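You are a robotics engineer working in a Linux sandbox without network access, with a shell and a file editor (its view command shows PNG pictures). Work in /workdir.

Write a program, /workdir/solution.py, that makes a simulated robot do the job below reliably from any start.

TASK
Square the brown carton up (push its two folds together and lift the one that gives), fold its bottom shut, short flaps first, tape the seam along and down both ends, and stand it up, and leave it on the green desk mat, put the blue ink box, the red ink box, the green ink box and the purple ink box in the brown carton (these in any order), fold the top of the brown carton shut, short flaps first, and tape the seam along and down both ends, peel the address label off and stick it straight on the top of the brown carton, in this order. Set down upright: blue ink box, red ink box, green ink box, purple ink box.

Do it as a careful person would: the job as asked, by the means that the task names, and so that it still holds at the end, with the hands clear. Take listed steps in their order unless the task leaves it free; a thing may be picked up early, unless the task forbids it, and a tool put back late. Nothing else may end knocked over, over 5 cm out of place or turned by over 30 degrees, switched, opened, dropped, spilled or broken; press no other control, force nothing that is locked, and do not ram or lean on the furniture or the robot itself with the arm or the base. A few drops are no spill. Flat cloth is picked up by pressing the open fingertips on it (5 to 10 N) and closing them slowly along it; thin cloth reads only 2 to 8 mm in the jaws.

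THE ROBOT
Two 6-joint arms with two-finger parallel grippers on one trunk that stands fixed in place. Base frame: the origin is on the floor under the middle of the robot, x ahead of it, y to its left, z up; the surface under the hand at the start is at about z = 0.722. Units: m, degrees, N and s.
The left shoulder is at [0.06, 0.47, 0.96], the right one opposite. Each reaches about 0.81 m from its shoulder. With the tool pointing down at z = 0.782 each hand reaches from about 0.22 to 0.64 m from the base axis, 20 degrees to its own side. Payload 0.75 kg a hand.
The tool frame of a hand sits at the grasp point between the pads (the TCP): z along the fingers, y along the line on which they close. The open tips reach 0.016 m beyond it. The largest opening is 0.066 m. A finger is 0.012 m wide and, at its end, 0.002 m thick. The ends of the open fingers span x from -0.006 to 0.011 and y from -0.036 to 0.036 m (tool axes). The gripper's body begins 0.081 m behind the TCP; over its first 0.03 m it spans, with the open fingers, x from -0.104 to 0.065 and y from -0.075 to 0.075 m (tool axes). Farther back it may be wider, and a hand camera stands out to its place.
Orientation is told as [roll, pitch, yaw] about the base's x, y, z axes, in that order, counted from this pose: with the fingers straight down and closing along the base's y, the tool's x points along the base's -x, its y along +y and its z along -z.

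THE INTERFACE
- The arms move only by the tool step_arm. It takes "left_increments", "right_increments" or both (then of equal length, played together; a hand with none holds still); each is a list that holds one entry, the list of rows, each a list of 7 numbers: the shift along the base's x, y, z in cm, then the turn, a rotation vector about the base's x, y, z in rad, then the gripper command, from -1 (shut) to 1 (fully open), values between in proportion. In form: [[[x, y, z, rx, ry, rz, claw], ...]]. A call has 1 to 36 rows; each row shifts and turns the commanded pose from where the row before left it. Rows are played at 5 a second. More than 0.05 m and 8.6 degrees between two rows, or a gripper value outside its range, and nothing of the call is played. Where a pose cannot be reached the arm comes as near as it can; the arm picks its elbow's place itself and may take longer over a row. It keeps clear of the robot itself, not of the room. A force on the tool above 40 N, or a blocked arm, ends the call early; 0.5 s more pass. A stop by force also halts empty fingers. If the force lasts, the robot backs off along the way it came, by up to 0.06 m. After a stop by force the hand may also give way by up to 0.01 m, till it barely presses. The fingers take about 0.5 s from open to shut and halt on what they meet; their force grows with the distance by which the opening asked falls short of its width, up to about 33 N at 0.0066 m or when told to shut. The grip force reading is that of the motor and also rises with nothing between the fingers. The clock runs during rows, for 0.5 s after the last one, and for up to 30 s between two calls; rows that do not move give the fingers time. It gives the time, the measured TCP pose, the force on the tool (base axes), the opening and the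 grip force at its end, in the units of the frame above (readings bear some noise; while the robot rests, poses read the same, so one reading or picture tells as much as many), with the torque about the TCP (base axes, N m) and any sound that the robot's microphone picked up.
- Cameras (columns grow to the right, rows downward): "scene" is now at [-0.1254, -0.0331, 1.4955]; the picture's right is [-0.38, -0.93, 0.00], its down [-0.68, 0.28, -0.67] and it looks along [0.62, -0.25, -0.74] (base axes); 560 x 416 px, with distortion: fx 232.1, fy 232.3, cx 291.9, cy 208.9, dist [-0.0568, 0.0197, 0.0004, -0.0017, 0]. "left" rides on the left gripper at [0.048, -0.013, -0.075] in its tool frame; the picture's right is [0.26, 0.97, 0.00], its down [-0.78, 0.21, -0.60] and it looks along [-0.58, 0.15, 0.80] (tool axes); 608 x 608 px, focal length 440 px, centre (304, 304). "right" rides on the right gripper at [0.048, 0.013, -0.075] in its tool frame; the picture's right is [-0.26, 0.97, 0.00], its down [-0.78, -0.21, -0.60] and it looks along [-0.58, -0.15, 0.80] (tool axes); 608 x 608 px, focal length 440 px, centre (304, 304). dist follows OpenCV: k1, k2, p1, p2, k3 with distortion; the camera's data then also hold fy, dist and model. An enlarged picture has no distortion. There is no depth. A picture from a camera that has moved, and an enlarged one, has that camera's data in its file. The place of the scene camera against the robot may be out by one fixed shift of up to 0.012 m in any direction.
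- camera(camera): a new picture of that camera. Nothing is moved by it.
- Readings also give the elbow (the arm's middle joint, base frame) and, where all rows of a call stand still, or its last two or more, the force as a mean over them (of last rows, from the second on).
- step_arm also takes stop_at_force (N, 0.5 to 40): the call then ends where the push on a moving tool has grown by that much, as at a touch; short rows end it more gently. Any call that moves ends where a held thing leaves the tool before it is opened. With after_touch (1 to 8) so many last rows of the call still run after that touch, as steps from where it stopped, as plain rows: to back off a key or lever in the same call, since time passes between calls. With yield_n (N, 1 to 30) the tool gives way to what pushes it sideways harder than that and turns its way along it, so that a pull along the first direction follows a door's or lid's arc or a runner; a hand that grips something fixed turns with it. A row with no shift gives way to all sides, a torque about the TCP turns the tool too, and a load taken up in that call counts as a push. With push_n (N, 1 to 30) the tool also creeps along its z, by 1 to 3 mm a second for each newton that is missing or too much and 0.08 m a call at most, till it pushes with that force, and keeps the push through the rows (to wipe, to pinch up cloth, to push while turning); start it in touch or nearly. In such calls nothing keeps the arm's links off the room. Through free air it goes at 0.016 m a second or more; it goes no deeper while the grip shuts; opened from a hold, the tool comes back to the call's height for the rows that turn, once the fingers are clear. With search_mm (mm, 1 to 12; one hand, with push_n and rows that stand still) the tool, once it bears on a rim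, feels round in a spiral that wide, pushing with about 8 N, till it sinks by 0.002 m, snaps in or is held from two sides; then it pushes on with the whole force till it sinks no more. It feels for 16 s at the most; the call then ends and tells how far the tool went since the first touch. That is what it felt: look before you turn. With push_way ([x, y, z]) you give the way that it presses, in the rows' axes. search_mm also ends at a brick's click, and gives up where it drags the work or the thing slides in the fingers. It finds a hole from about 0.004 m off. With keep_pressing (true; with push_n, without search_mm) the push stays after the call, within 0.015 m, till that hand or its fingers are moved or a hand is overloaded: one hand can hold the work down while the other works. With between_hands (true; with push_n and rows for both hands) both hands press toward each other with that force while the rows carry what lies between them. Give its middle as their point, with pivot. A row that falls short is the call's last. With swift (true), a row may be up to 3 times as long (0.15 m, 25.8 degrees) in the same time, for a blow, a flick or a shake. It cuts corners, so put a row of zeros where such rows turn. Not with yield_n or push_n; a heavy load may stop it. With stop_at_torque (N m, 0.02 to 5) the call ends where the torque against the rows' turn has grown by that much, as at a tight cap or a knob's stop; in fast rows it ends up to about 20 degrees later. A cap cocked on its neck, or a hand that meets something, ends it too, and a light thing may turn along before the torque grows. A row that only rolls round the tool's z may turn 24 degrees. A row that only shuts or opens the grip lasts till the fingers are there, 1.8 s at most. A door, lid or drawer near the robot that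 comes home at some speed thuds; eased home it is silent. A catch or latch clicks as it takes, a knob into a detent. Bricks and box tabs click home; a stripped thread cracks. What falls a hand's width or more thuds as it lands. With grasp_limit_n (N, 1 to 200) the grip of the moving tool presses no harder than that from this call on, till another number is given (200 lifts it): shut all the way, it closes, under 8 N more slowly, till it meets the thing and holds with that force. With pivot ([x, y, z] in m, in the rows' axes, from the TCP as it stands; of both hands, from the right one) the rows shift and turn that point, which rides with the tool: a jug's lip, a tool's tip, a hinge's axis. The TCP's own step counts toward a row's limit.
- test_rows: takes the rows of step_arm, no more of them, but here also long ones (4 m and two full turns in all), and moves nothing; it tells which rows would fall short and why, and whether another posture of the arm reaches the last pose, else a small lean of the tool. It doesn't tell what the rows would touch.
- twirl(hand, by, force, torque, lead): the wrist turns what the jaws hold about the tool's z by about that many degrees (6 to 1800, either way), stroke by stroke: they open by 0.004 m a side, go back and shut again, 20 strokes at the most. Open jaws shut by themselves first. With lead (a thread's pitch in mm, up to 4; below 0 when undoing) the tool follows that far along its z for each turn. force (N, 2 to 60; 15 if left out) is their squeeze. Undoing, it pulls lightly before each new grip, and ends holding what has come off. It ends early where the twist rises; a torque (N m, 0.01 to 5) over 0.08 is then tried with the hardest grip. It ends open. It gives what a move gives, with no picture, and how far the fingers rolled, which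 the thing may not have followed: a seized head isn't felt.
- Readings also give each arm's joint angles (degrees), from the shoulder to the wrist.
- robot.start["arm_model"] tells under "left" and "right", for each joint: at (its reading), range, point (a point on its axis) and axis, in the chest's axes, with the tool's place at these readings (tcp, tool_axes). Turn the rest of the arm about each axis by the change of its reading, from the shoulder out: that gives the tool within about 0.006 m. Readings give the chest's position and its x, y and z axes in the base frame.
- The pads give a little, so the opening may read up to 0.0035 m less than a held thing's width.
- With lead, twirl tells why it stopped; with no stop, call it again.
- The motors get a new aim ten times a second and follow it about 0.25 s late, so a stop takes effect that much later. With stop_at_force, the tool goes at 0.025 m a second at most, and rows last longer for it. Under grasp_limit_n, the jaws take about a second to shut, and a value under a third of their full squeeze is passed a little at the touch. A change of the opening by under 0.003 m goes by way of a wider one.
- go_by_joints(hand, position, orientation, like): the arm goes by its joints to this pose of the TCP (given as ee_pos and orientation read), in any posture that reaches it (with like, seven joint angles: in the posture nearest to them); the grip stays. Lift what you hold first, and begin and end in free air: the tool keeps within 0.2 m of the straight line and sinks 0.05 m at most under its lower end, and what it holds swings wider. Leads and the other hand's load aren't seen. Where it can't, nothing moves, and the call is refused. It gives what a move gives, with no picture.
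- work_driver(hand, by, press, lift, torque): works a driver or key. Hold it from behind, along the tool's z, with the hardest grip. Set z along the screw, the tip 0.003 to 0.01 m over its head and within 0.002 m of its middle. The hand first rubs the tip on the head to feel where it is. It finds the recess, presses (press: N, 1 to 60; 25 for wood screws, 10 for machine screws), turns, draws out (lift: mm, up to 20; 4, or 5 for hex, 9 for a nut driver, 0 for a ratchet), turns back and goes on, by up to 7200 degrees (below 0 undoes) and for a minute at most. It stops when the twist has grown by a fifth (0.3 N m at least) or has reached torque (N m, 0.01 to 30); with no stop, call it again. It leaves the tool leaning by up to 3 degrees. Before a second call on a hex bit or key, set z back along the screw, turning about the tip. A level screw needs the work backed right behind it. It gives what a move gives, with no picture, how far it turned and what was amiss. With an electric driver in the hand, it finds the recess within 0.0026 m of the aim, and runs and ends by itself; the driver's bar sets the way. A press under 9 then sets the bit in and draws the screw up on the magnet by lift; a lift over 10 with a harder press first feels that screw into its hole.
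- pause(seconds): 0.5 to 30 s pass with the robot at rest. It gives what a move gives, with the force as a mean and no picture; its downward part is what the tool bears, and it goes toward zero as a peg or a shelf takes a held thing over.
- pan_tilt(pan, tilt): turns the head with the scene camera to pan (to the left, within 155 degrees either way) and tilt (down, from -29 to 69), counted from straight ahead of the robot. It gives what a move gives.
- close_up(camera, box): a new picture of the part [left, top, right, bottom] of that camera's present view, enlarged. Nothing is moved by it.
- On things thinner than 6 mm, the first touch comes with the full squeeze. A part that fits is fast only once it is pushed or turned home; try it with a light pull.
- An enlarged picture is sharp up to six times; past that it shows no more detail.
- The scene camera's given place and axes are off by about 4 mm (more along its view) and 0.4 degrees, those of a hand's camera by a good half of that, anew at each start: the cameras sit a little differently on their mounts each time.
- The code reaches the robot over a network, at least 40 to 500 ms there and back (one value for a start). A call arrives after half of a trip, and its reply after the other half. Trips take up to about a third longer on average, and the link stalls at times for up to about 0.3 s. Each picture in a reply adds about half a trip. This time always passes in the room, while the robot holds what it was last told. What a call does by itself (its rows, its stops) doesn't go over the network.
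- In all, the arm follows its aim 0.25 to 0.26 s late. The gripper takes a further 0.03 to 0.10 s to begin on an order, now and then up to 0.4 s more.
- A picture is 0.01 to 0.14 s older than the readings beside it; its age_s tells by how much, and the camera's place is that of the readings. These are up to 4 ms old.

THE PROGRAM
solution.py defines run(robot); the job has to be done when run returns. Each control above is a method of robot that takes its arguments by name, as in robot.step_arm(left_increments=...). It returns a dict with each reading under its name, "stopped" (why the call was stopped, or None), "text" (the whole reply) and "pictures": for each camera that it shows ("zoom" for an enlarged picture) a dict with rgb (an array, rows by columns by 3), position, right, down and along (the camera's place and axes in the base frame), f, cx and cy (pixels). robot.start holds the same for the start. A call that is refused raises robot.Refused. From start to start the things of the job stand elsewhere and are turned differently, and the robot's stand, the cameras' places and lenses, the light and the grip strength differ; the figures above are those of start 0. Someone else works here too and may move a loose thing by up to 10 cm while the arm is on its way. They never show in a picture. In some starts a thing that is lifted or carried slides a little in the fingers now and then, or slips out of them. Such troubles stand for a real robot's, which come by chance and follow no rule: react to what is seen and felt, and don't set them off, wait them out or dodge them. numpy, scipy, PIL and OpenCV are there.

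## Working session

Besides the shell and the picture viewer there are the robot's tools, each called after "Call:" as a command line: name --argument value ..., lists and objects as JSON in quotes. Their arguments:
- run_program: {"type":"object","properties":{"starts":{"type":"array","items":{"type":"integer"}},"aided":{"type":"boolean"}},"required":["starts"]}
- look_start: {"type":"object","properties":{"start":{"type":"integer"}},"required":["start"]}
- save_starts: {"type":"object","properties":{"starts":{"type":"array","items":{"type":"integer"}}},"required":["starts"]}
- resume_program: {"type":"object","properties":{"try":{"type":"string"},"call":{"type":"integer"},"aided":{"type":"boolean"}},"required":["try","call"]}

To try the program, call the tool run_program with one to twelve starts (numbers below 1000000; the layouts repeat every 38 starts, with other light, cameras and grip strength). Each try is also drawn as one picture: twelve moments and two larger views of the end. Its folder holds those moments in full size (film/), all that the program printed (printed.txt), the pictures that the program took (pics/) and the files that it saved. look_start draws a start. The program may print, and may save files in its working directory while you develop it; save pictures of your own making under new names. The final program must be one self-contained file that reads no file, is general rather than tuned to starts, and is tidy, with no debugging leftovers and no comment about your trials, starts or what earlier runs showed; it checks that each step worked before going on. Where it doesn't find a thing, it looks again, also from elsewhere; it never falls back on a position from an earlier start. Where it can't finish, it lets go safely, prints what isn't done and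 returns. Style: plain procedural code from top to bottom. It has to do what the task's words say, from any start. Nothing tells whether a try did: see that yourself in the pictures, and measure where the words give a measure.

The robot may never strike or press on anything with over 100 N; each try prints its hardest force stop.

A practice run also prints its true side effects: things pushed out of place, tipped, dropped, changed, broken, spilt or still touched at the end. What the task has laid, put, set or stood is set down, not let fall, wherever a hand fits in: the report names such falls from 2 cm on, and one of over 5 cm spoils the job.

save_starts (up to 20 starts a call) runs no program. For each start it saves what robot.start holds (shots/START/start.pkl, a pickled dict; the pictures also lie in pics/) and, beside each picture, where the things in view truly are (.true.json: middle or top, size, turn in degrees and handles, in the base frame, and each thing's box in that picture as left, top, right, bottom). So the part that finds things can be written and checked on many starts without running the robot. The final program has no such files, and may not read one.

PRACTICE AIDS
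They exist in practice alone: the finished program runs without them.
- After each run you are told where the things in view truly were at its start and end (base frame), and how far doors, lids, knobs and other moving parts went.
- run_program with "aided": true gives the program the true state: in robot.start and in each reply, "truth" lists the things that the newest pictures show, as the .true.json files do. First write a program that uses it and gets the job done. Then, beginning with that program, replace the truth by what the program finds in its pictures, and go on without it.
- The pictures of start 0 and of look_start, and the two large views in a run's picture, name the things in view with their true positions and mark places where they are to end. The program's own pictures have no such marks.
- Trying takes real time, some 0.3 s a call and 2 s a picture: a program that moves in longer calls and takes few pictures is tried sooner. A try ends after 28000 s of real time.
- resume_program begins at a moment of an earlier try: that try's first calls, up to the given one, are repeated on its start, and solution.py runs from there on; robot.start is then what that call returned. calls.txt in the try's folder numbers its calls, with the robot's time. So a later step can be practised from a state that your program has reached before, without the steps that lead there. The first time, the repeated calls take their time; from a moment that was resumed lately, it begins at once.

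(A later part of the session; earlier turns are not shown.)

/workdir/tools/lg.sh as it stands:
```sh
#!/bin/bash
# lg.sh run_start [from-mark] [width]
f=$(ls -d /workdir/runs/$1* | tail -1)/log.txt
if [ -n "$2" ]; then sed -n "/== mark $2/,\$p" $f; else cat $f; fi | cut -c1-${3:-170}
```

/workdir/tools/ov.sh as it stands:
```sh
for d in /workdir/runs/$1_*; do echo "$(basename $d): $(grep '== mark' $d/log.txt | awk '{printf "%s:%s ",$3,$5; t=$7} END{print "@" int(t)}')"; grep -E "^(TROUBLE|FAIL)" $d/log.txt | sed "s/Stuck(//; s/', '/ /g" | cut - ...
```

```bash
cd /workdir && cat src/40_things.py; ls runs | tail -12; cat tools/lg.sh tools/ov.sh; cat dev/harness.py
```

```text
# ---------------------------------------------------------------- fitting shapes to pictures

CORNER_SIGNS = np.array([(x, y, z) for z in (1, -1) for y in (1, -1) for x in (1, -1)])


def corners_of(b):
    return b.centre + (CORNER_SIGNS * b.half) @ b.axes.T


def disc(centre, R, radius):
    return centre + radius * np.array([R @ heading(yaw) for yaw in range(0, 360, 20)])


def draw(view, faces, shape):
    """For each pixel, which face (from 1 on) is seen there. A face is flat, convex and given by its corners."""
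    seen, nearness = np.zeros(shape, np.uint8), np.zeros(shape, np.float32)
    for number, corners in enumerate(faces, 1):
        pixels = project(view, corners) - 0.5
        left, top = np.maximum(pixels.min(0).astype(int), 0)
        right, bottom = np.minimum(pixels.max(0).astype(int) + 2, shape[::-1])
        if right <= left or bottom <= top:
            continue
        inside = np.zeros((bottom - top, right - left), np.uint8)
        cv2.fillConvexPoly(inside, cv2.convexHull(np.int32(16 * (pixels - (left, top)))), 1, shift=4)
        plane = np.linalg.solve((corners[:3] - view.p) @ view.R, np.ones(3))
        near = inside * (plane[0] * (np.arange(left, right) - view.centre[0]) / view.f[0] + plane[2]
                         + plane[1] * (np.arange(top, bottom)[:, None] - view.centre[1]) / view.f[1])
        front = near > nearness[top:bottom, left:right]
        seen[top:bottom, left:right][front] = number
        nearness[top:bottom, left:right][front] = near[front]
    return seen


def descend(cost, values, spread, rounds):
    """The values, about that far from the given ones, at which the cost is least (an evolution strategy)."""
    chance, shape = np.random.default_rng(0), np.eye(len(spread))
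    weights = np.log(6.5 / np.arange(1, 7))
    weights /= weights.sum()
    for _ in range(rounds):
        tries = chance.standard_normal((10, len(spread))) @ np.linalg.cholesky(shape).T
        best = np.array(sorted([*tries, *-tries], key=lambda step: cost(values + step * spread))[:6])
        values = values + weights @ best * spread
        shape = 0.7 * shape + 0.3 * (best.T * weights) @ best
    return values


def shape_matcher(view, its, foreign, scale=0.4):
    """A function that tells how well faces cover a thing's pixels, each face evenly lit, and spare the foreign ones."""
    size = tuple(int(scale * n) for n in its.shape[::-1])
    scale = np.array(size) / its.shape[::-1]
    small = Record(p=view.p, R=view.R, f=view.f * scale, centre=view.centre * scale, dist=None)
    its, foreign, shade = (cv2.resize(image.astype(np.float32), size, interpolation=cv2.INTER_AREA).ravel()
                           for image in (its, foreign, np.log(view.light)))

    def match(faces):
        seen = draw(small, faces, size[::-1]).ravel()
        covered = np.flatnonzero(seen)
        face, hit, lit = seen[covered], its[covered], shade[covered]
        means = np.bincount(face, hit * lit, 1) / (np.bincount(face, hit, 1) + 1e-6)
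        uneven = hit @ np.minimum(np.abs(lit - means[face]) / 0.25, 1)
        area, wrong = len(covered) + 1, foreign[covered].sum()
        return Record(cost=wrong - hit.sum() + 0.6 * uneven, area=area, seen=hit.sum() / area,
                      wrong=wrong / area, missed=(its.sum() - hit.sum()) / area)

    return match


def of_kind(view, *kinds):
    return np.isin(view.kind, kinds)


def grown(mask, pixels):
    """The mask grown by so many pixels; shrunk if the number is negative."""
    size = 2 * int(abs(pixels)) + 1
    kernel = cv2.getStructuringElement(cv2.MORPH_ELLIPSE, (size, size))
    return (cv2.dilate if pixels > 0 else cv2.erode)(mask.astype(np.uint8), kernel) > 0


def solid(view, mask, near, width):
    """The mask without specks, and with gaps up to that width, such as print, filled in."""
    pixels = max(1, round(width / 2 * view.f[0] / dist(view.p, near)))
    return grown(grown(cv2.medianBlur(mask.astype(np.uint8), 3), pixels), -pixels)


def hull(mask):
    """The convex hull of the mask's largest patch."""
    patches = ndimage.label(mask)[0]
    largest = np.argwhere(patches == np.bincount(patches.ravel(), minlength=2)[1:].argmax() + 1)[:, ::-1]
    within = np.zeros(mask.shape, np.uint8)
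    return (cv2.fillConvexPoly(within, cv2.convexHull(np.int32(largest)), 1) if len(largest) else within) > 0


def tinted(view, kind):
    """The pixels that have the hue of this kind, also where it is pale."""
    nearest = (view.hue @ (HUES[1:].T / np.linalg.norm(HUES[1:], axis=1))).argmax(2) + 1
    return (nearest == kind) & (np.linalg.norm(view.hue, axis=2) > 0.25) & (view.light > 0.07)


def placed(thing, values):
    """A copy of the thing, shifted by values[:2] and turned about the vertical by values[2]."""
    return Record(**{**vars(thing), "p": thing.p + [values[0], values[1], 0], "R": turn(Z, values[2]) @ thing.R})


def ground_at(p, radius=0.0):
    """The height of what a thing of that radius stands on."""
    return MAT_Z if (np.abs((p - W.mat) @ turn(Z, W.mat_yaw))[:2] < MAT_SIZE / 2 + radius).all() else TABLE_Z


def at_height(p, z):
    return np.array([p[0], p[1], z])


# ---------------------------------------------------------------- the carton

# Its axes: x along the seam, y toward the wall that lies lowest at first, z from its bottom to its top.
# Sides are numbered from +x on round z, so the even ones bear the short flaps.
INSIDE = np.array([0.20, 0.14, 0.111])
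CARD_THICKNESS, FLAP = 0.0037, 0.0695
OUTSIDE = INSIDE + 2 * CARD_THICKNESS
BOTTOM, TOP = 0, 1
SHORT, LONG = (0, 2), (1, 3)
CARTON = ["walls", SHORT, LONG]  # Its parts as obstacles.


def hinge_of(carton, end, side):
    """The middle of a flap's hinge, the way out of its wall and the way that the unbent flap points."""
    slant = 0.14 * heading(-carton.skew)
    middle = 0.07 * Y + [0.1 * X + slant / 2, 0 * X, -0.1 * X + slant / 2, slant][side]
    out = heading(90 * side + (90 - carton.skew) * (side in SHORT))
    up = Z if end == TOP else -Z
    height = INSIDE[2] / 2 - CARD_THICKNESS * (side in SHORT)
    return carton.p + carton.R @ (middle + height * up), carton.R @ out, carton.R @ up


def panels(carton):
    """The four walls and the eight flaps, as blocks."""
    walls, flaps = [], []
    for side in range(4):
        hinge, out, up = hinge_of(carton, TOP, side)
        along, height = np.cross(up, out), (hinge - carton.p) @ up
        middle, length = hinge - height * up, INSIDE[1 - side % 2]
        walls.append(block(middle + CARD_THICKNESS / 2 * out, np.column_stack([along, up, out]),
                           [length + CARD_THICKNESS, 2 * height + CARD_THICKNESS, CARD_THICKNESS]))
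        for way, angle in zip((-up, up), carton.flaps[:, side]):
            points, faces = cos(angle) * way - sin(angle) * out, cos(angle) * out + sin(angle) * way
            flaps.append(block(middle + height * way + FLAP / 2 * points + CARD_THICKNESS / 2 * faces,
                               np.column_stack([along, points, faces]), [length - 0.005, FLAP, CARD_THICKNESS]))
    return walls + flaps


def middle_of(carton):
    return (hinge_of(carton, TOP, 0)[0] + hinge_of(carton, BOTTOM, 2)[0]) / 2


def upper_end(carton):
    return TOP if carton.R[2, 2] > 0 else BOTTOM


def is_lying(carton):
    return abs(carton.R[2, 2]) < 0.5


def resting(carton, p, R):
    """The carton with these axes, standing on the mat at p."""
    height = OUTSIDE[1] / 2 if abs(R[2, 2]) < 0.5 else OUTSIDE[2] / 2 if R[2, 2] > 0 else INSIDE[2] / 2 + FLAP + 0.0005
    return Record(p=at_height(p, MAT_Z + height), R=R, skew=carton.skew, flaps=carton.flaps.copy())


def know_carton(carton):
    W.carton, parts = carton, panels(carton)
    W.blocks.update({"walls": parts[:4], SHORT: parts[4:6] + parts[8:10], LONG: parts[6:8] + parts[10:]})


def carton_matcher(view):
    rows, columns = np.indices(view.kind.shape) + 0.5
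    behind = project(W.backdrop.view, on_plane(view, np.dstack([columns, rows]), view.p + view.R[:, 2], view.R[:, 2]))
    card = grown(grown(view.kind == CARD, -1), 1) & (sample(W.backdrop.brown, behind, False) == 0)
    labelled = ndimage.binary_fill_holes(of_kind(view, CARD, TAPE)) & (W.carton.flaps.min() > 80)
    return shape_matcher(view, card, of_kind(view, WHITE, MAT) & ~labelled)


def fit_carton(match, guess, flaps=(), far=False):
    """Fit the carton's place, its skew if it lies, and the angles of these flaps of its upper end."""
    def carton_at(values):
        carton = placed(guess, values)
        carton.skew, carton.flaps = float(np.clip(values[3], 90 - play_in_skew, 90 + play_in_skew)), guess.flaps.copy()
        carton.flaps[upper_end(guess), list(flaps)] = np.clip(values[4:], -100, farthest)
        return carton

    def quality(values):
        return match([corners_of(b) for b in panels(carton_at(values))])

    def cost(values):
        return quality(values).cost + 0.0002 * area * np.abs(values - first)[3:].sum()

    play_in_skew = 1.7 if guess.flaps[BOTTOM, 0] > 70 else 88  # Folded flaps keep the walls square.
    farthest = [100 if side in SHORT else 90 if guess.flaps[upper_end(guess), side] > 80 else 58 for side in flaps]
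    values = first = np.r_[0, 0, 0, guess.skew, guess.flaps[upper_end(guess), list(flaps)]]
    area, places = quality(first).area, np.arange(len(first))
    spread = np.r_[0.008, 0.008, 3, 0 if guess.skew == 2 else 10 if is_lying(guess) else 2, [8] * len(flaps)]
    if far:
        values = descend(cost, values, spread * np.where(places < 3, 5, 1), 12)
    for place in places[4:]:
        values = min([values] + [np.where(places == place, angle, values) for angle in range(-90, 100, 15)], key=cost)
    values = descend(cost, descend(cost, values, spread, 25), spread / 3, 20)
    return carton_at(values), quality(values)


def find_flat_carton(view):
    """Find the flat carton, and note what else is brown in the head's view."""
    kinds, places = from_above(view, view.kind, W.mat + 0.008 * Z, 0.4, 0.004)
    score = 1.0 * (kinds == CARD) - 1.0 * np.isin(kinds, (WHITE, MAT))
    centre, yaw, share = best_rectangle(score, places, (0.34, 0.25), range(-180, 0, 3))
    if share < 0.5:
        return None
    lying = turn(Z, yaw) @ turn(X, -90)
    carton = resting(Record(skew=2.0, flaps=np.zeros((2, 4))), centre - 0.07 * lying[:, 0], lying)
    covered = grown(draw(view, [corners_of(b) for b in panels(carton)], view.kind.shape), 5)
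    W.backdrop = Record(view=view, brown=(grown((view.kind == CARD) & ~covered, 2) & ~covered).astype(np.uint8))
    return carton


# ---------------------------------------------------------------- the other things

INKS = {"blue": BLUE, "red": RED, "green": GREEN, "purple": PURPLE}
INK = np.array([0.042, 0.042, 0.062])
INK_CAP = 0.0185
LABEL = np.array([0.085, 0.055, 0.0])
LABEL_Z = 0.795
# The tape gun's axes: x from its handle to its roll, z along the roll's axle.
HANDLE = block([-0.088, -0.0165, 0], np.eye(3), [0.126, 0.021, 0.030])
ROLL, ROLLER = np.array([0.038, 0.01, 0]), np.array([0.139, -0.0505, 0])


def on_thing(thing, b):
    return block(thing.p + thing.R @ b.centre, thing.R @ b.axes, 2 * b.half)


def ink_faces(ink):
    """The coloured cap of an ink box."""
    c = corners_of(on_thing(ink, block((INK[2] - INK_CAP) / 2 * Z, np.eye(3), [*INK[:2], INK_CAP])))
    return [c[[0, 1, 2, 3]], c[[0, 1, 4, 5]], c[[2, 3, 6, 7]], c[[0, 2, 4, 6]], c[[1, 3, 5, 7]]]


def gun_faces(gun):
    """The red parts of the tape gun."""
    return [disc(gun.p + gun.R @ (ROLL + 0.026 * Z), gun.R, 0.037), corners_of(on_thing(gun, HANDLE))]


def fit_thing(match, faces_of, guesses, step):
    """The best fit on a level surface from any of these guesses, and its quality."""
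    fits = [placed(guess, descend(lambda v: match(faces_of(placed(guess, v))).cost, np.zeros(3), [step, step, 10], 20))
            for guess in guesses]
    best = min(fits, key=lambda thing: match(faces_of(thing)).cost)
    return best, match(faces_of(best))


def find_gun(view, near, radius):
    kinds, places = from_above(view, view.kind, at_height(near, TABLE_Z + 0.054), radius, 0.003)
    ring = np.hypot(*np.mgrid[-18:19, -18:19]) * 0.003
    score = sum(cv2.filter2D((kinds == kind).astype(np.float32), -1, area / area.sum())
                for kind, area in ((RED, ring < 0.036), (TAPE, (ring > 0.039) & (ring < 0.053))))
    if score.max() < 1.2:
        return None
    hub = at_height(places.reshape(-1, 3)[score.argmax()], TABLE_Z + 0.029)
    match = shape_matcher(view, view.kind == RED, ~of_kind(view, RED, DARK), 0.6)
    guesses = [Record(p=hub - turn(Z, yaw) @ ROLL, R=turn(Z, yaw)) for yaw in range(0, 360, 5)]
    gun, quality = fit_thing(match, gun_faces, [min(guesses, key=lambda g: match(gun_faces(g)).cost)], 0.006)
    return gun if quality.seen > 0.7 else None


def find_ink(view, name, near, radius):
    """The upright ink box of that colour whose middle is within radius of near and at its height."""
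    its = ndimage.binary_fill_holes(solid(view, tinted(view, INKS[name]), near, 0.003))
    if name == "red":
        its &= ~grown(draw(view, gun_faces(W.gun), its.shape), 6)
    tops, places = from_above(view, its.astype(np.float32), near + INK[2] / 2 * Z, radius, 0.003)
    centre, _, share = best_rectangle(tops, places, INK, [0])
    if share < 0.3:
        return None
    if dist(view.p, centre) / view.f[0] > 0.0016:  # Too coarse a picture to measure in.
        return find_ink(look(centre, 0.1), name, centre - INK[2] / 2 * Z, 0.05)
    pixels = 0.001 * view.f[0] / dist(view.p, centre)
    its = hull(grown(grown(its, -pixels), pixels) & (draw(view, [disc(centre, view.R, 0.045)], its.shape) > 0))
    match = shape_matcher(view, its, ~its * np.where(view.light < 0.25, 0.3, 1), min(1.0, 1.2 / pixels))
    guesses = [Record(p=centre - INK[2] / 2 * Z, R=turn(Z, yaw)) for yaw in (0, 30, 60)]
    ink, quality = fit_thing(match, ink_faces, guesses, 0.004)
    return ink if quality.seen > 0.7 and quality.wrong < 0.15 and quality.missed < 0.25 else None


def find_label(view, near, radius):
    """The label on its feeder; its x axis points into the feeder."""
    paper = solid(view, (view.kind == WHITE) & (view.light > 0.7), near, 0.016)
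    papers, places = from_above(view, paper.astype(np.float32), at_height(near, LABEL_Z), radius, 0.003)
    darks = from_above(view, (view.kind == DARK).astype(np.float32), at_height(near, LABEL_Z), radius, 0.003)[0]
    beside = np.minimum(*(np.roll(cv2.blur(darks, (7, 17)), way, axis=1) for way in (-14, 14)))
    score = cv2.blur(papers, (15, 25)) * beside
    if score.max() < 0.4:
        return None
    guess = Record(p=places.reshape(-1, 3)[score.argmax()], R=np.eye(3))
    body = draw(view, [corners_of(block(guess.p + [0.04, 0, -0.04], np.eye(3), [0.15, 0.15, 0.08]))], paper.shape)
    within = hull((body > 0) & (view.kind == DARK) & (view.light < 0.42))
    label, quality = fit_thing(shape_matcher(view, paper & within, ~paper, 1.0), label_faces, [guess], 0.006)
    return label if quality.seen > 0.8 else None
< truncated lines 305-350 >
..." $d/log.txt | cut -c1-90 | head -3; done; date
import sys,pickle,glob,time,os
os.environ.setdefault('OPENBLAS_NUM_THREADS','1')
for _f in sorted(glob.glob('/workdir/src/*.py')): exec(compile(open(_f).read(),_f,'exec'))
if 'run' in globals(): run_all=run
from PIL import Image
np.set_printoptions(legacy='1.25',precision=3,suppress=True,linewidth=200)
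D=Record(n=0,k=0,truth={},log=sys.stdout,hist=[])
def L(*a,**k): print(*a,file=D.log,flush=True,**k)
def I(v): return ' '.join(str(int(round(x))) for x in np.ravel(v))
def mm(v): return I(np.array(v)*1000)
class Proxy:
    def __init__(s,r): s._r=r; s.start=r.start; s.Refused=r.Refused
    def __getattr__(s,name):
        def f(**kw):
            try: r=getattr(s._r,name)(**kw)
            except s.Refused as e: L('  !!',D.n,name,'REFUSED',str(e)[:250]); raise
            D.n+=1
            if 'truth' in r: D.now={t['name']:t for t in r['truth']}; D.truth={**D.truth,**D.now}
            if 'left_ee_pos' in r:
                ex=[l for l in r['text'].split('\n') if not l.startswith(('clock','left_','right_','chest','head','left joints','right joints','stops so'))]
                if ex: L('  !!',D.n,name,' / '.join(ex)[:220])
            return r
        return f
def state():
    s={k:v for k,v in vars(W).items() if k!='robot'}; s['head']=slim(W.head)
    if 'backdrop' in s: s['backdrop']=Record(view=slim(W.backdrop.view),brown=W.backdrop.brown)
    return s
def mark(name):
    wait(0.5)
    pickle.dump((D.n,state()),open(f'mark_{name}.pkl','wb')); L('== mark',name,'call',D.n,'t',W.reading['clock'])
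def load(run,name):
    if isinstance(name,int):
        ms=glob.glob(f'/workdir/runs/{run}*/mark_*.pkl')
        if ms: vars(W).update(pickle.load(open(ms[0],'rb'))[1])
        D.n,st=name,pickle.load(open(glob.glob(f'/workdir/runs/{run}*/s*_{name}_*.pkl')[0],'rb'))[2]
    else: D.n,st=pickle.load(open(glob.glob(f'/workdir/runs/{run}*/mark_{name}.pkl')[0],'rb'))
    vars(W).update(st)
    D.run,D.n0=run,D.n; W.heard=[]
    for a in W.arm.values():
        vars(a).setdefault('push',np.zeros(3))
        if a.load: vars(a.load).setdefault('contact',np.array([-.167,-.0315,.088]))
def begin(robot,run=None,name=None):
    D.log=open('log.txt','w'); P=Proxy(robot)
    if run: load(run,name)
    for f in sorted(glob.glob(f'/workdir/runs/{run}*/s*.pkl')):
        if int(f.split('/')[-1].split('_')[1])<=D.n: D.truth.update(pickle.load(open(f,'rb'))[1])
    D.now={t['name']:t for t in robot.start.get('truth',[])}; D.truth.update(D.now)
    W.robot=P; return P
def slim(v): return Record(**{k:x for k,x in vars(v).items() if k in('rgb','p','R','f','centre','dist')})
def keep(view,tag=''):
    D.k+=1; nm=f"s{D.k:02d}_{D.n}_{tag}"; Image.fromarray(view.rgb).save(nm+'.png')
    pickle.dump((slim(view),D.truth,state(),D.now),open(nm+'.pkl','wb')); return view
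def zoom(c,r=0.2,tag=''): return keep(_look(np.array(c),r),tag)
def cam(h): return keep(hand_look(h),h)
def st(*hands,tag=''):
    for h in hands or HANDS:
        p,R=where(h); a=W.arm[h]
        L(D.n,tag,h[0],'p',mm(p),'e',mm(p-a.p),'|',I(np.degrees(to_rotvec(R@a.R.T))),'F',I(force(h)),'g',round(jaw_gap(h)*1000,1),*(('P',I(a.push)) if a.push.any() else ()))
def tw(p):
    "truth point -> my frame"
    m=np.array([round((W.mat[0]-.02)/.05)*.05+.02,round((W.mat[1]-.01)/.05)*.05+.01,MAT_Z])
    return W.mat+turn(Z,W.mat_yaw)@(np.array(p)-m)
def tcarton():
    T=D.now; c=T.get('brown carton')
    L('   C',c and (mm(tw(c['centre'])),int(c['yaw']),c['tilt']),' '.join(''.join(w[0] for w in k.split()[2:])+str(round(t['now'],1 if 'wall' in k else None)) for k,t in sorted(T.items()) if 'now' in t and abs(t['now'])>0.5))
def wall(): 
    T=D.now
    for k in ('left','right'):
        if f'brown carton {k} wall' in T: return T[f'brown carton {k} wall']['now']
    return 180-T['brown carton back wall']['now'] if 'brown carton back wall' in T else -1
def touch_z(h,top,bottom,step=0.001):
    "lower in small steps; return model z of contact"
    p=W.arm[h].p.copy(); p[2]=top; move(h,pose(p),speed=0.05,rest=1); f0=force(h)[2]
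    while p[2]>bottom:
        p=p-step*Z; move(h,pose(p),rest=1)
        if force(h)[2]>f0+4: break
    st(h,tag='touch'); return where(h)[0][2]
def tipof(R,way): # offset of the centre when the finger on the other side is at 0
    y=R[:,1]*np.sign(R[:,1]@way); return 0.033*y
def flat():
    c=D.truth['brown carton']; a=c['yaw']; u=heading(a)
    O=tw(c['centre']); O[2]=0.722
    return a,u,heading(a+90),O-0.1*u,O+0.1*u,O+0.24*u
ROLLER_=np.array([0.139,-0.0505,0])
def tgun():
    g=D.now.get('red tape gun')
    if not g: return L('no gun')
    p,R=where('right'); c=(tw(g['centre'])-p)@R; hd=(tw(g['handles'][0])-p)@R
    d=c-hd; beta=np.degrees(np.arctan2(d[2],-d[0])); tw_=np.degrees(np.arcsin(d[1]/np.linalg.norm(d)))-10.8
    L('   G centre',mm(c),'beta',round(beta),'twist',round(tw_),[ (k,{a:b for a,b in t.items() if a not in('name','box')}) for k,t in D.truth.items() if 'tape' in k and 'gun' not in k])
    return c,beta
def gtool(roller,tilt,t):
    c,beta=W.g; Rtg=np.array([(-cos(beta),0,sin(beta)),(0,1,0),(-sin(beta),0,-cos(beta))]).T
    Rg=turn(np.cross(Z,t),tilt)@np.column_stack([-Z,-t,np.cross(Z,t)])
    R=Rg@Rtg.T
    return pose(roller-Rg@ROLLER_-R@c,R)
def tbox(T=None,show=True):
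    "true carton pose: columns u, e2 (to front wall), h (bottom->top)"
    T=T or D.now; th=90
    for k,f in (('left',lambda a:a),('right',lambda a:a),('back',lambda a:180-a)):
        if f'brown carton {k} wall' in T: th=f(T[f'brown carton {k} wall']['now'])
    d=cos(th)*X-sin(th)*Y; n=sin(th)*X+cos(th)*Y
    mid={'front':-.07*d+.002*Y,'back':.07*d-.002*Y,'right':.1*X+.002*n,'left':-.1*X-.002*n}
    a,b,fl=[],[],{}
    for k,m in mid.items():
        t=T.get('brown carton' if k=='front' else f'brown carton {k} wall')
        if t: a.append(m); b.append(tw(t['centre']))
        for e,s in (('bottom',-1),('top',1)):
            t=T.get(f'brown carton {k} {e} flap')
            if t: a.append(m+s*(.0555 if k in('front','back') else .0518)*Z); b.append(tw(t['pivot'])); fl[k[0]+e[0]]=t['now']
    if len(a)<3: return None
    a,b=np.array(a),np.array(b); R=Rotation.align_vectors(b-b.mean(0),a-a.mean(0))[0].as_matrix(); c=b.mean(0)-R@a.mean(0)
    if show: L('   B',mm(c),'yaw',round(yaw_of(R[:,0]),1),'up',np.round(np.degrees(np.arcsin(R[2]))).astype(int),'skew',round(th,1),' '.join(k+str(round(v)) for k,v in sorted(fl.items(),key=lambda kv:kv[0][::-1]) if abs(v)>0.5),*[(k,{a:b for a,b in t.items() if a not in('name','box')}) for k,t in T.items() if 'tape' in k and 'gun' not in k])
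    return Record(c=c,R=R,skew=th,flaps=fl)
def clamp_R(way,out,lean):
    "fingers press along way; wrist offset toward out"
    z=sin(lean)*way-cos(lean)*out
    return frame(z,x=-out)
def gun_in_hand():
    g=D.now.get('red tape gun')
    if not g: return None
    p,R=where('right'); c=(tw(g['centre'])-p)@R; d=c-(tw(g['handles'][0])-p)@R
    beta=np.degrees(np.arctan2(d[2],d[0])); tw_=np.degrees(np.arcsin(-d[1]/np.linalg.norm(d)))-10.8
    Rtg=leaning(0,beta,180).T@turn(Z,tw_)
    return p+R@c,R@Rtg,f"grip {mm(-c@Rtg)} b{beta:.0f} tw{tw_:.0f} gap {1000*jaw_gap('right'):.1f}/{W.reading['right_grip_force']:.0f}N"
def troller(E,t):
    "true roller place (along, across, up) from edge E, and tilt"
    g=gun_in_hand()
    if not g: return L('   no gun')
    c,Rg,s=g; r=c+Rg@ROLLER_-E; w=np.cross(Z,t)
    L('   roller',mm([r@t,r@w,r[2]]),'tilt',round(np.degrees(np.arctan2(-Rg[:,0]@t,-Rg[2,0]))),s)
def true_carton(T=None):
    b=tbox(T,False)
    if b is None: return None
    fl=np.array([[b.flaps.get(k+e,np.nan) for k in 'rflb'] for e in 'bt'])
    slant=.14*heading(-b.skew)
    return Record(p=b.c-b.R@(slant/2+.07*Y),R=b.R,skew=b.skew,flaps=fl)
def carton_error(c,T=None):
    t=true_carton(T)
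    if t is None: return 'no truth'
    e=upper_end(c); same=c.R[:,0]@t.R[:,0]>0; tf=t.flaps if same else np.roll(t.flaps,2,1)
    F=lambda a:' '.join('-' if np.isnan(x) else str(round(x)) for x in a)
    return f"err {mm(c.p-t.p)} y{wrap(yaw_of(c.R[:,0])-yaw_of(t.R[:,0]),180):.1f} t{np.degrees(np.arccos(min(1,c.R[:,2]@t.R[:,2]))):.0f} skew {c.skew:.0f}/{t.skew:.0f} flaps {F(c.flaps[e])} / {F(tf[e])} ({F(tf[1-e])})"
def posture_for(hand, *path):
    """The joint angles at the first way point from which the whole path goes best, or None."""
    best, best_score = None, -np.inf
    for q in postures(hand, path[0].p, path[0].R):
        start = {hand: Record(p=path[0].p, R=path[0].R, gap=0.0, q=q)}
        steps = straight_steps({hand: path}, 0.1, 30.0, start)
        if steps is None:
            continue
        angles = np.array([step[0] for step in steps[hand]])
        if np.abs(angles[:, 4]).min() < 10:
            continue
        wrist_room = min((angles - JOINT_LOW)[:, 3:].min(), (JOINT_HIGH - angles)[:, 3:].min())
        score = 20 * min(wrist_room, 12) - abs(q[3])
        if score > best_score:
            best, best_score = q, score
    return best


def approach(hand, *path, speed=0.18):
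    """Travel to the first way point, in a posture from which the others can be reached."""
    q = posture_for(hand, *path)
    if q is None:
        raise Stuck("a place is out of the %s arm's reach" % hand)
    return travel(hand, q, path[0].gap, speed)


def debug(tag,pic=True):
    if tag=='mark': return None if pic in D.marked or not D.marking else (D.marked.add(pic),mark(pic))
    if tag=='trouble':
        import traceback
        L('TROUBLE',D.n,repr(pic),[f'{t.name}:{t.lineno}' for t in traceback.extract_tb(pic.__traceback__) if t.name not in('g','steps','<lambda>','persist')])
        if D.marking: keep(_look(W.mat,.4),'trouble')
        return
    if not isinstance(pic,bool): return L(D.n,tag,pic)
    if tag in D.tags:
        if tag=='label':
            keep(_look(W.arm['left'].p if W.arm['left'].p[1]<.3 else W.carton.p+.06*Z,0.13),tag); t=D.now.get('address label')
            return L(D.n,'label',t and f"{mm(tw(t['centre']))} y{t['yaw']+90} t{t['tilt']} z {mm(t['foot_top_z'])}",*[f"{h[0]} e {mm(where(h)[0]-W.arm[h].p)} F {I(force(h))} |" for h in HANDS])
        if tag=='gun': keep(_look(W.arm['right'].p,0.22),tag); return L(D.n,'gun',(gun_in_hand() or '  -')[2])
        if pic: keep(_look(W.carton.p+.05*Z*(tag=='tape'),0.22),tag)
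        if tag=='tape' and pic and W.arm['right'].load: troller(on_seam(0,0),-seam_of(W.carton))
        b=true_carton(); F=lambda a:' '.join('-' if np.isnan(x) else str(round(x)) for x in a)
        L(D.n,tag,*[f"{h[0]} e {mm(where(h)[0]-W.arm[h].p)} F {I(force(h))} |" for h in HANDS],b and f"{mm(b.p)} y{yaw_of(b.R[:,0]):.0f} up {I(np.degrees(np.arcsin(np.clip(b.R[2],-1,1))))} s{b.skew:.1f} {F(b.flaps[upper_end(b)]) if not is_lying(b) else ''}")
D.tags=set(); _look=look; D.marked=set(); D.marking=False; D.tries=5
def _wrap(name,after):
    f=globals()[name]
    def g(*a,**k):
        t0=time.process_time(); r=f(*a,**k); D.dt=time.process_time()-t0; after(r,*a,**k); return r
    globals()[name]=g
def _err(th,name,per=360,off=0):
    t=D.now.get(name); return f"{name} {mm(th.p)} "+('' if not t else f"err {mm(th.p-tw(t['centre']))} y{wrap(yaw_of(th.R[:,0])-t['yaw']-off,per):.0f} tilt{t['tilt']}")
def _fmt(c): return ','.join(mm(x) if isinstance(x,np.ndarray) else '%.3g'%x for x in c)
def _chosen(r,path_of,choices,*a,**k):
    if sys._getframe(2).f_code.co_name not in('can_take_ink',): L(D.n,'choose',path_of.__qualname__.split('.')[0],r and ' '.join(f"{h[0]}({_fmt(w.choice)}) r{w.room:.2f}" for h,w in r.items()),'%.0fs'%D.dt)
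    if sys._getframe(2).f_code.co_name=='get_ready' and (r is None or min(w.room for w in r.values())<.3): why(path_of,choices,*a,**k)
def _fitted(r,*a,**k): D.q=r[1]; D.fits=getattr(D,'fits',0)+1
def _seen(r,*a,**k): L(D.n,'carton',mm(W.carton.p[:2]),round(yaw_of(W.carton.R[:,0])),carton_error(W.carton),'q',I([100*D.q.seen,100*D.q.wrong,100*D.q.missed]),'x%d'%D.fits); D.fits=0
def trace():
    _wrap('look',lambda r,*a:keep(r)); _wrap('hand_look',lambda r,h:keep(r,h)); _wrap('choose',_chosen); _wrap('fit_carton',_fitted); _wrap('see_carton',_seen)
    _wrap('see_ink',lambda r,n,*a,**k:L(D.n,_err(W.inks[n],n+' ink box',90)))
    _wrap('see_gun',lambda r,*a,**k:L(D.n,_err(W.gun,'red tape gun'))); _wrap('see_label',lambda r,*a:L(D.n,_err(W.label,'address label',360,90)))
    _wrap('bear_on',lambda r,*a:L(D.n,'bear',mm(r))); _wrap('feel_ground',lambda r,*a:L(D.n,'ground',{k[0]:round(v*1000,1) for k,v in r.items()}))
def steps(*todo):
    import traceback
    trace(); D.marking=True
    for name,f in todo:
        try: f(); mark(name)
        except Exception as e: L('FAIL',repr(e),[f'{t.name}:{t.lineno}' for t in traceback.extract_tb(e.__traceback__) if t.name not in('g','steps','<lambda>')]); keep(_look(W.mat,.4),'fail'); return
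def resume(robot,name,runs='*'):
    "find the mark whose readings match the robot's"
    best=[]
    for f in sorted(glob.glob(f'/workdir/runs/{runs}/mark_{name}.pkl')):
        r=pickle.load(open(f,'rb'))[1]['reading']
        if 'clock' in robot.start: best.append((round(abs(r['clock']-robot.start['clock'])/20+sum(np.abs(np.subtract(r[h+'_joint angles'],robot.start[h+'_joint angles'])).sum() for h in HANDS),2),-len(best),f.split('/')[-2]))
    P=begin(robot,min(best)[2],name); L('resumed',min(best)); return P
def why(path_of,choices,touching=(),ignore=(),*a,n=14,**k):
    "what limits each choice"
    for hand in choices:
        out=[]
        for choice in choices[hand][:n]:
            path=path_of(hand,*choice); best=(-9,'reach')
            for q in postures(hand,path[0].p,path[0].R):
                s=straight_steps({hand:path},.15,50.,{hand:Record(q=q,**vars(path[0]))})
                if not s: best=max(best,(-8,'limit' if all(postures(hand,p.p,p.R if p.R is not None else path[0].R) for p in path) else 'reach')); continue
                s=s[hand]; A=np.array([x for x,_ in s]); j=np.minimum(A-JOINT_LOW,JOINT_HIGH-A).min(0)
                c=[(j.min()/8,'J%d'%(j.argmin()+1)),((A[:,2].min()-22)/12,'elbow'),((np.abs(A[:,4]).min()-8)/10,'wrist')]
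                for nm,bl in W.blocks.items():
                    if nm not in ignore and nm not in W.inks: c.append((min(min(gap_to_blocks(arm_balls(hand,x,load=False),bl)/.012,9 if nm in touching else gap_to_blocks(arm_balls(hand,x,g),bl)/.008) for x,g in s),nm))
                m=W.arm[other(hand)]
                if is_busy(other(hand)) and 'arm' not in ignore: c.append((min(gap_between(arm_balls(hand,x,g),arm_balls(other(hand),m.q,m.gap)) for x,g in s)/.015,'mate'))
                best=max(best,min(c))
            out.append(f"({_fmt(choice)}){best[1]}"+('%.1f'%best[0] if best[0]>-8 else ''))
        L('   why',hand[0],*out)
def plan():
    return [(n,lambda f=f:persist(f,D.tries)) for n,(_,f) in zip('square long tape stand spread pack long2 tape2 label slide'.split(),STEPS)]+[('end',lambda:park(*HANDS))]
def part(after=None,upto='end'):
    p=plan(); n=[x[0] for x in p]
    return p[(n.index(after)+1 if after in n else 0):n.index(upto)+1]
```

```bash
cd /workdir && cat src/20_move.py
```

```text
# ---------------------------------------------------------------- moving

OPEN = 0.066
PARKED = {"left": np.array([10.0, -20, 95, 0, 95, 0]), "right": np.array([-35.0, -20, 95, 0, 95, 0])}


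def note(reply):
    W.reading = reply
    W.heard += (reply.get("heard") or "").replace(",", " ").split()
    return reply


def read_joints(hand):
    return np.delete(W.reading[hand + "_joint angles"], 2) * JOINT_SIGN[hand]


def read_pose(hand):
    R = Rotation.from_euler("xyz", W.reading[hand + "_orientation"], degrees=True).as_matrix()
    return np.array(W.reading[hand + "_ee_pos"]), R @ np.diag([-1.0, 1, -1])


def where(hand):
    """The true place of the fingertips and the true tool axes."""
    return chain(hand, read_joints(hand), W.arm[hand].error)[:2]


def force(hand):
    return np.array(W.reading[hand + "_ft_force"])


def jaw_gap(hand):
    return W.reading[hand + "_finger_gap"]


def tcp_pose(hand, q):
    p, R = chain(hand, q)[:2]
    return p - TIP * R[:, 2], R


def adopt_measured(hand):
    arm = W.arm[hand]
    arm.command, arm.q, arm.trim = read_pose(hand), read_joints(hand), np.zeros(6)
    arm.p, arm.R = where(hand)


def row_to(hand, q, gap):
    """The row that brings the joints to q, with their lag allowed for."""
    arm = W.arm[hand]
    arm.way = np.clip(arm.way + (q - arm.q) / 0.25, -1, 1)
    p, R = tcp_pose(hand, q - joint_lag(hand, q, arm.way) + arm.trim)
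    shift, spin = p - arm.command[0], to_rotvec(R @ arm.command[1].T)
    shift *= min(1, 0.0495 / (np.linalg.norm(shift) + 1e-9))
    spin *= min(1, 0.148 / (np.linalg.norm(spin) + 1e-9))
    arm.command = arm.command[0] + shift, from_rotvec(spin) @ arm.command[1]
    arm.q, arm.gap = q, gap
    arm.p, arm.R = chain(hand, q, arm.error)[:2]
    return [float(v) for v in (*(100 * shift), *spin, np.clip(2 * gap / OPEN - 1, -1, 1))]


def play(steps, rest=0, **options):
    """Play lists of (joint angles, gap) for one or both hands; False if the robot stopped."""
    count = max(map(len, steps.values())) + rest
    for first in range(0, count, 36):
        span = range(first, min(first + 36, count))
        rows = {hand + "_increments": [[row_to(hand, *path[min(i, len(path) - 1)]) for i in span]]
                for hand, path in steps.items()}
        if note(W.robot.step_arm(**rows, **options))["stopped"]:
            for hand in steps:
                adopt_measured(hand)
            if "left the tool" in W.reading["text"]:
                raise Stuck("something has slipped out of the fingers")
            return False
    return True


def pose(p=None, R=None, gap=None):
    """A way point for the fingertips; what is left out stays as it is."""
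    return Record(p=p, R=R, gap=gap)


def straight_steps(paths, speed, spin_speed, start=None):
    """Joint steps along straight lines through the way points; None if they cannot be reached."""
    now = start or {hand: W.arm[hand] for hand in paths}
    now = {hand: Record(p=a.p, R=a.R, gap=a.gap, q=a.q) for hand, a in now.items()}
    steps = {hand: [] for hand in paths}
    for i in range(max(map(len, paths.values()))):
        ends, seconds = {}, 0.0
        for hand, path in paths.items():
            a, b = now[hand], path[min(i, len(path) - 1)]
            b = pose(*(old if new is None else new for old, new in zip((a.p, a.R, a.gap), (b.p, b.R, b.gap))))
            seconds = max(seconds, dist(a.p, b.p) / speed, angle_between(a.R, b.R) / spin_speed)
            ends[hand] = b
        count = max(1, int(np.ceil(5 * seconds - 0.01)))
        for hand, b in ends.items():
            a = now[hand]
            b.q, spin = a.q, to_rotvec(b.R @ a.R.T)
            for t in np.arange(1, count + 1) / count:
                b.q = posture_near(hand, a.p + t * (b.p - a.p), from_rotvec(t * spin) @ a.R, b.q)
                if joint_room(b.q) < 0:
                    return None
                steps[hand].append((b.q, a.gap + t * (b.gap - a.gap)))
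        now = ends
    return steps


def move_both(paths, speed=0.1, spin_speed=30.0, rest=0, **options):
    steps = straight_steps(paths, speed, spin_speed)
    if steps is None:
        raise Stuck("a place is out of reach")
    return play(steps, rest, **options)


def move(hand, *path, **options):
    return move_both({hand: path}, **options)


def away(hand, by):
    """A way point that far from where the hand is, drawn toward its shoulder if it is out of reach."""
    arm = W.arm[hand]
    inward = unit(at_height(SHOULDER[hand] - arm.p + 0.2 * arm.R[:, 2], 0))
    ends = [pose(arm.p + share * by + drawn * inward) for share in (1, 0.6, 0.3) for drawn in (0, 0.02, 0.04, -0.02)]
    return next((end for end in ends if straight_steps({hand: [end]}, 0.1, 30.0)), pose())


def shift(hand, by, **options):
    return move(hand, away(hand, by), **options)


def set_jaws(hand, gap, rest=3, **options):
    return play({hand: [(W.arm[hand].q, gap)]}, rest, **options)


def settle(*hands, within=0.0015):
    """In free air, trim the command until the fingertips are where they should be."""
    for _ in range(4):
        off = [h for h in hands
               if dist(where(h)[0], W.arm[h].p) > within or angle_between(where(h)[1], W.arm[h].R) > 1.0]
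        if not off:
            return
        for hand in off:
            arm, change = W.arm[hand], 0.8 * (W.arm[hand].q - read_joints(hand))
            arm.trim, arm.way = arm.trim + change, np.clip(arm.way + change / 0.25, -1, 1)
        play({hand: [(W.arm[hand].q, W.arm[hand].gap)] for hand in off}, rest=1)


def wait(seconds):
    note(W.robot.pause(seconds=seconds))


def relax(*hands):
    for hand in hands:
        W.arm[hand].push = np.zeros(3)


def to_lower_tip(R, gap):
    """From the middle between the fingertips to the lower one."""
    return -gap / 2 * R[:, 1] * np.sign(R[2, 1])


def feel_ground(*hands):
    """Set the fingertips down on what is just below them; gives how much too high each hand is read."""
    ground, paths = {}, {}
    for hand in hands:
        arm = W.arm[hand]
        tip, corner = to_lower_tip(arm.R, arm.gap), min(-0.006 * arm.R[2, 0], 0.009 * arm.R[2, 0])
        arm.push, ground[hand] = -4 * Z, ground_at(arm.p + tip, 0.003) - tip[2]
        paths[hand] = [pose(at_height(arm.p, ground[hand] - corner))]
    move_both(paths, speed=0.03, rest=2)
    felt = {hand: where(hand)[0][2] for hand in hands}
    relax(*hands)
    move_both({hand: [pose(at_height(W.arm[hand].p, felt[hand] + 0.001))] for hand in hands})
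    return {hand: felt[hand] - ground[hand] for hand in hands}


def give_of(hand):
    """The matrix that turns a force on the fingertips into how far the soft joints let them go."""
    p, _, axes, places = chain(hand, W.arm[hand].q)
    levers = np.cross(axes, p - places)
    return levers.T @ np.diag(np.radians(JOINT_GIVE)) @ levers


def lean_in(hand, limit, share=0.8):
    """In touch with something, raise the push by what it takes to bring the fingertips to their aim."""
    arm = W.arm[hand]
    arm.push = arm.push + share * np.linalg.solve(give_of(hand), arm.p - where(hand)[0])
    arm.push *= min(1, limit / (np.linalg.norm(arm.push) + 1e-9))


def push_along(hand, way, limit):
    """Turn the push that way, and raise it by what it takes to bring the fingertips as far as their aim."""
    arm = W.arm[hand]
    missing = way @ (arm.p - where(hand)[0]) / (way @ give_of(hand) @ way)
    arm.push = np.clip(np.linalg.norm(arm.push) + 0.8 * missing, 0, limit) * way


def bear_on(hand, aim, push):
    """Press on what is at the aim with that force; gives how far beyond the aim it is met."""
    arm, way, depth = W.arm[hand], unit(push), 0.0
    arm.push, contact = push, arm.load.contact if arm.load else np.zeros(3)
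    while depth < 0.028 - 0.02 * abs(way[2]):
        if not move(hand, pose(aim.p + depth * way, aim.R), speed=0.03, rest=2):
            break
        p, R = where(hand)
        error = (p + R @ contact - arm.p - arm.R @ contact) @ way
        if error < 0.003:
            return depth * way
        depth += error
    raise Stuck("the %s hand does not meet what it should press on" % hand)


def ease_off(hand):
    """Stop pressing, and draw the hand back and up."""
    arm = W.arm[hand]
    back = -0.02 * unit(arm.push) if arm.push.any() else np.zeros(3)
    relax(hand)
    shift(hand, back, speed=0.05)
    shift(hand, 0.1 * Z if arm.load else 0.015 * Z - 0.05 * arm.R[:, 2])


def legs_of(corners):
    """Straight legs in joint space; where the wrist passes through its stretch, only that one joint moves."""
    for a, b in zip(corners, corners[1:]):
        if a[4] * b[4] < 0:
            straight, bend = a + (b - a) * a[4] / (a[4] - b[4]), np.eye(6)[4] * 11 * np.sign(a[4])
            yield from ((a, straight + bend), (straight + bend, straight - bend), (straight - bend, b))
        else:
            yield a, b


def joint_steps(hand, legs, gap, speed):
    """Joint steps along these legs, eased in and out."""
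    steps = []
    for a, b in legs:
        poses = [chain(hand, q)[:2] for q in np.linspace(a, b, 7)]
        pace = max(max(dist(p[0], q[0]) / speed, angle_between(p[1], q[1]) / (200 * speed))
                   for p, q in zip(poses, poses[1:]))
        count = int(max(30 * pace, np.abs(b - a).max() / 9)) + 1
        shares = np.cumsum([0.5] + [1.0] * count + [0.5])
        steps += [(a + (b - a) * t, gap) for t in shares / shares[-1]]
    return steps


def lifted(hand, q, height):
    """A posture with the same wrist angles and the wrist higher, and drawn in if need be."""
    rise = np.degrees(height / 0.45)
    return np.clip(q + [0, -1.3 * rise, 0.5 * rise, 0, 0.8 * rise * cos(q[3]), 0], JOINT_LOW + 2, JOINT_HIGH - 2)


def plan_route(hand, goal, gap):
    """Corners of the shortest of a few routes in joint space that keeps clear of everything."""
    def lack_of(route, worst=1.0):
        lack = 0.0
        for q, _ in joint_steps(hand, legs_of(route), gap, 0.12):
            wanted = min([0.035] + [room - 0.002 + 0.001 * np.abs(q - end).max() for end, room in ends])
            lack = max(lack, wanted - clearance(hand, q, gap))
            if lack >= worst:
                break
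        return lack

    def best_of(routes):
        best, best_lack = None, 1.0
        for route in routes:
            lack = lack_of(route, best_lack)
            if lack < best_lack - 0.001:
                best, best_lack = route, lack
            if lack < 0.002:
                break
        return best, best_lack

    def above(q, height):
        swerves = [[swing, 0, bend, 0, 0, 0] for bend in (0, -12, 12) for swing in (0, 8, -8, 16, -16)]
        return best_of([q, np.clip(lifted(hand, q, height) + by, JOINT_LOW + 2, JOINT_HIGH - 2)] for by in swerves)[0][1]

    def routes():
        yield [start, goal]
        for height in (0.06, 0.13, 0.22):
            a, b = above(start, height), above(goal, height)
            yield from ([start, b, goal], [start, a, goal], [start, a, b, goal])
        yield [start, a, np.r_[PARKED[hand][:3], a[3:]], np.r_[PARKED[hand][:3], b[3:]], b, goal]

    start = W.arm[hand].q
    ends = [(q, clearance(hand, q, gap)) for q in (start, goal)]
    route, lack = best_of(routes())
    if lack > 0.03:
        raise Stuck("the %s arm finds no free way" % hand)
    return route


def follow(hand, route, gap):
    """Play a route; rows cannot take the wrist through its stretch, so there the robot goes by its joints."""
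    for stretches, legs in groupby(legs_of(route), lambda leg: leg[0][4] * leg[1][4] < 0):
        steps = joint_steps(hand, legs, gap, 0.18)
        if not (stretches and go_by_joints(hand, steps[-1][0])):
            play({hand: steps})
        if W.reading["stopped"] or np.abs(read_joints(hand) - steps[-1][0]).max() > 12:
            return False
    return True


def travel(hand, goal, gap=None):
    """Go to these joint angles through free air."""
    arm = W.arm[hand]
    gap = arm.gap if gap is None else gap
    for _ in range(3):
        arm.trim = np.zeros(6)
        if follow(hand, plan_route(hand, goal, gap), gap):
            if np.abs(read_joints(hand) - goal).max() > 2 or dist(where(hand)[0], arm.p) > 0.004:
                go_by_joints(hand, goal)
            return
        q = np.clip(read_joints(hand), JOINT_LOW + 3, JOINT_HIGH - 3)
        q[4] = q[4] if abs(q[4]) > 11 else 11 * np.sign(goal[4])
        if not (W.reading["stopped"] or go_by_joints(hand, q)):
            adopt_measured(hand)
    raise Stuck("the %s arm is blocked" % hand)


def go_by_joints(hand, q):
    """Let the robot take the arm to these joint angles, which also makes its command known; False if it refuses."""
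    arm, way = W.arm[hand], np.clip((q - read_joints(hand)) / 2, -1, 1)
    p, R = tcp_pose(hand, q - joint_lag(hand, q, way))
    angles = Rotation.from_matrix(R @ np.diag([-1.0, 1, -1])).as_euler("xyz", degrees=True)
    try:
        note(W.robot.go_by_joints(hand=hand, position=p.tolist(), orientation=angles.tolist(),
                                  like=np.insert(q * JOINT_SIGN[hand], 2, 0).tolist()))
    except W.robot.Refused:
        return False
    arm.command, arm.q, arm.way, arm.trim = (p, R), q, way, np.zeros(6)
    arm.p, arm.R = chain(hand, q, arm.error)[:2]
    if W.reading["stopped"]:
        adopt_measured(hand)
    return True


def park(*hands):
    for hand in hands:
        if np.abs(W.arm[hand].q - PARKED[hand]).max() > 1:
            travel(hand, PARKED[hand])
```

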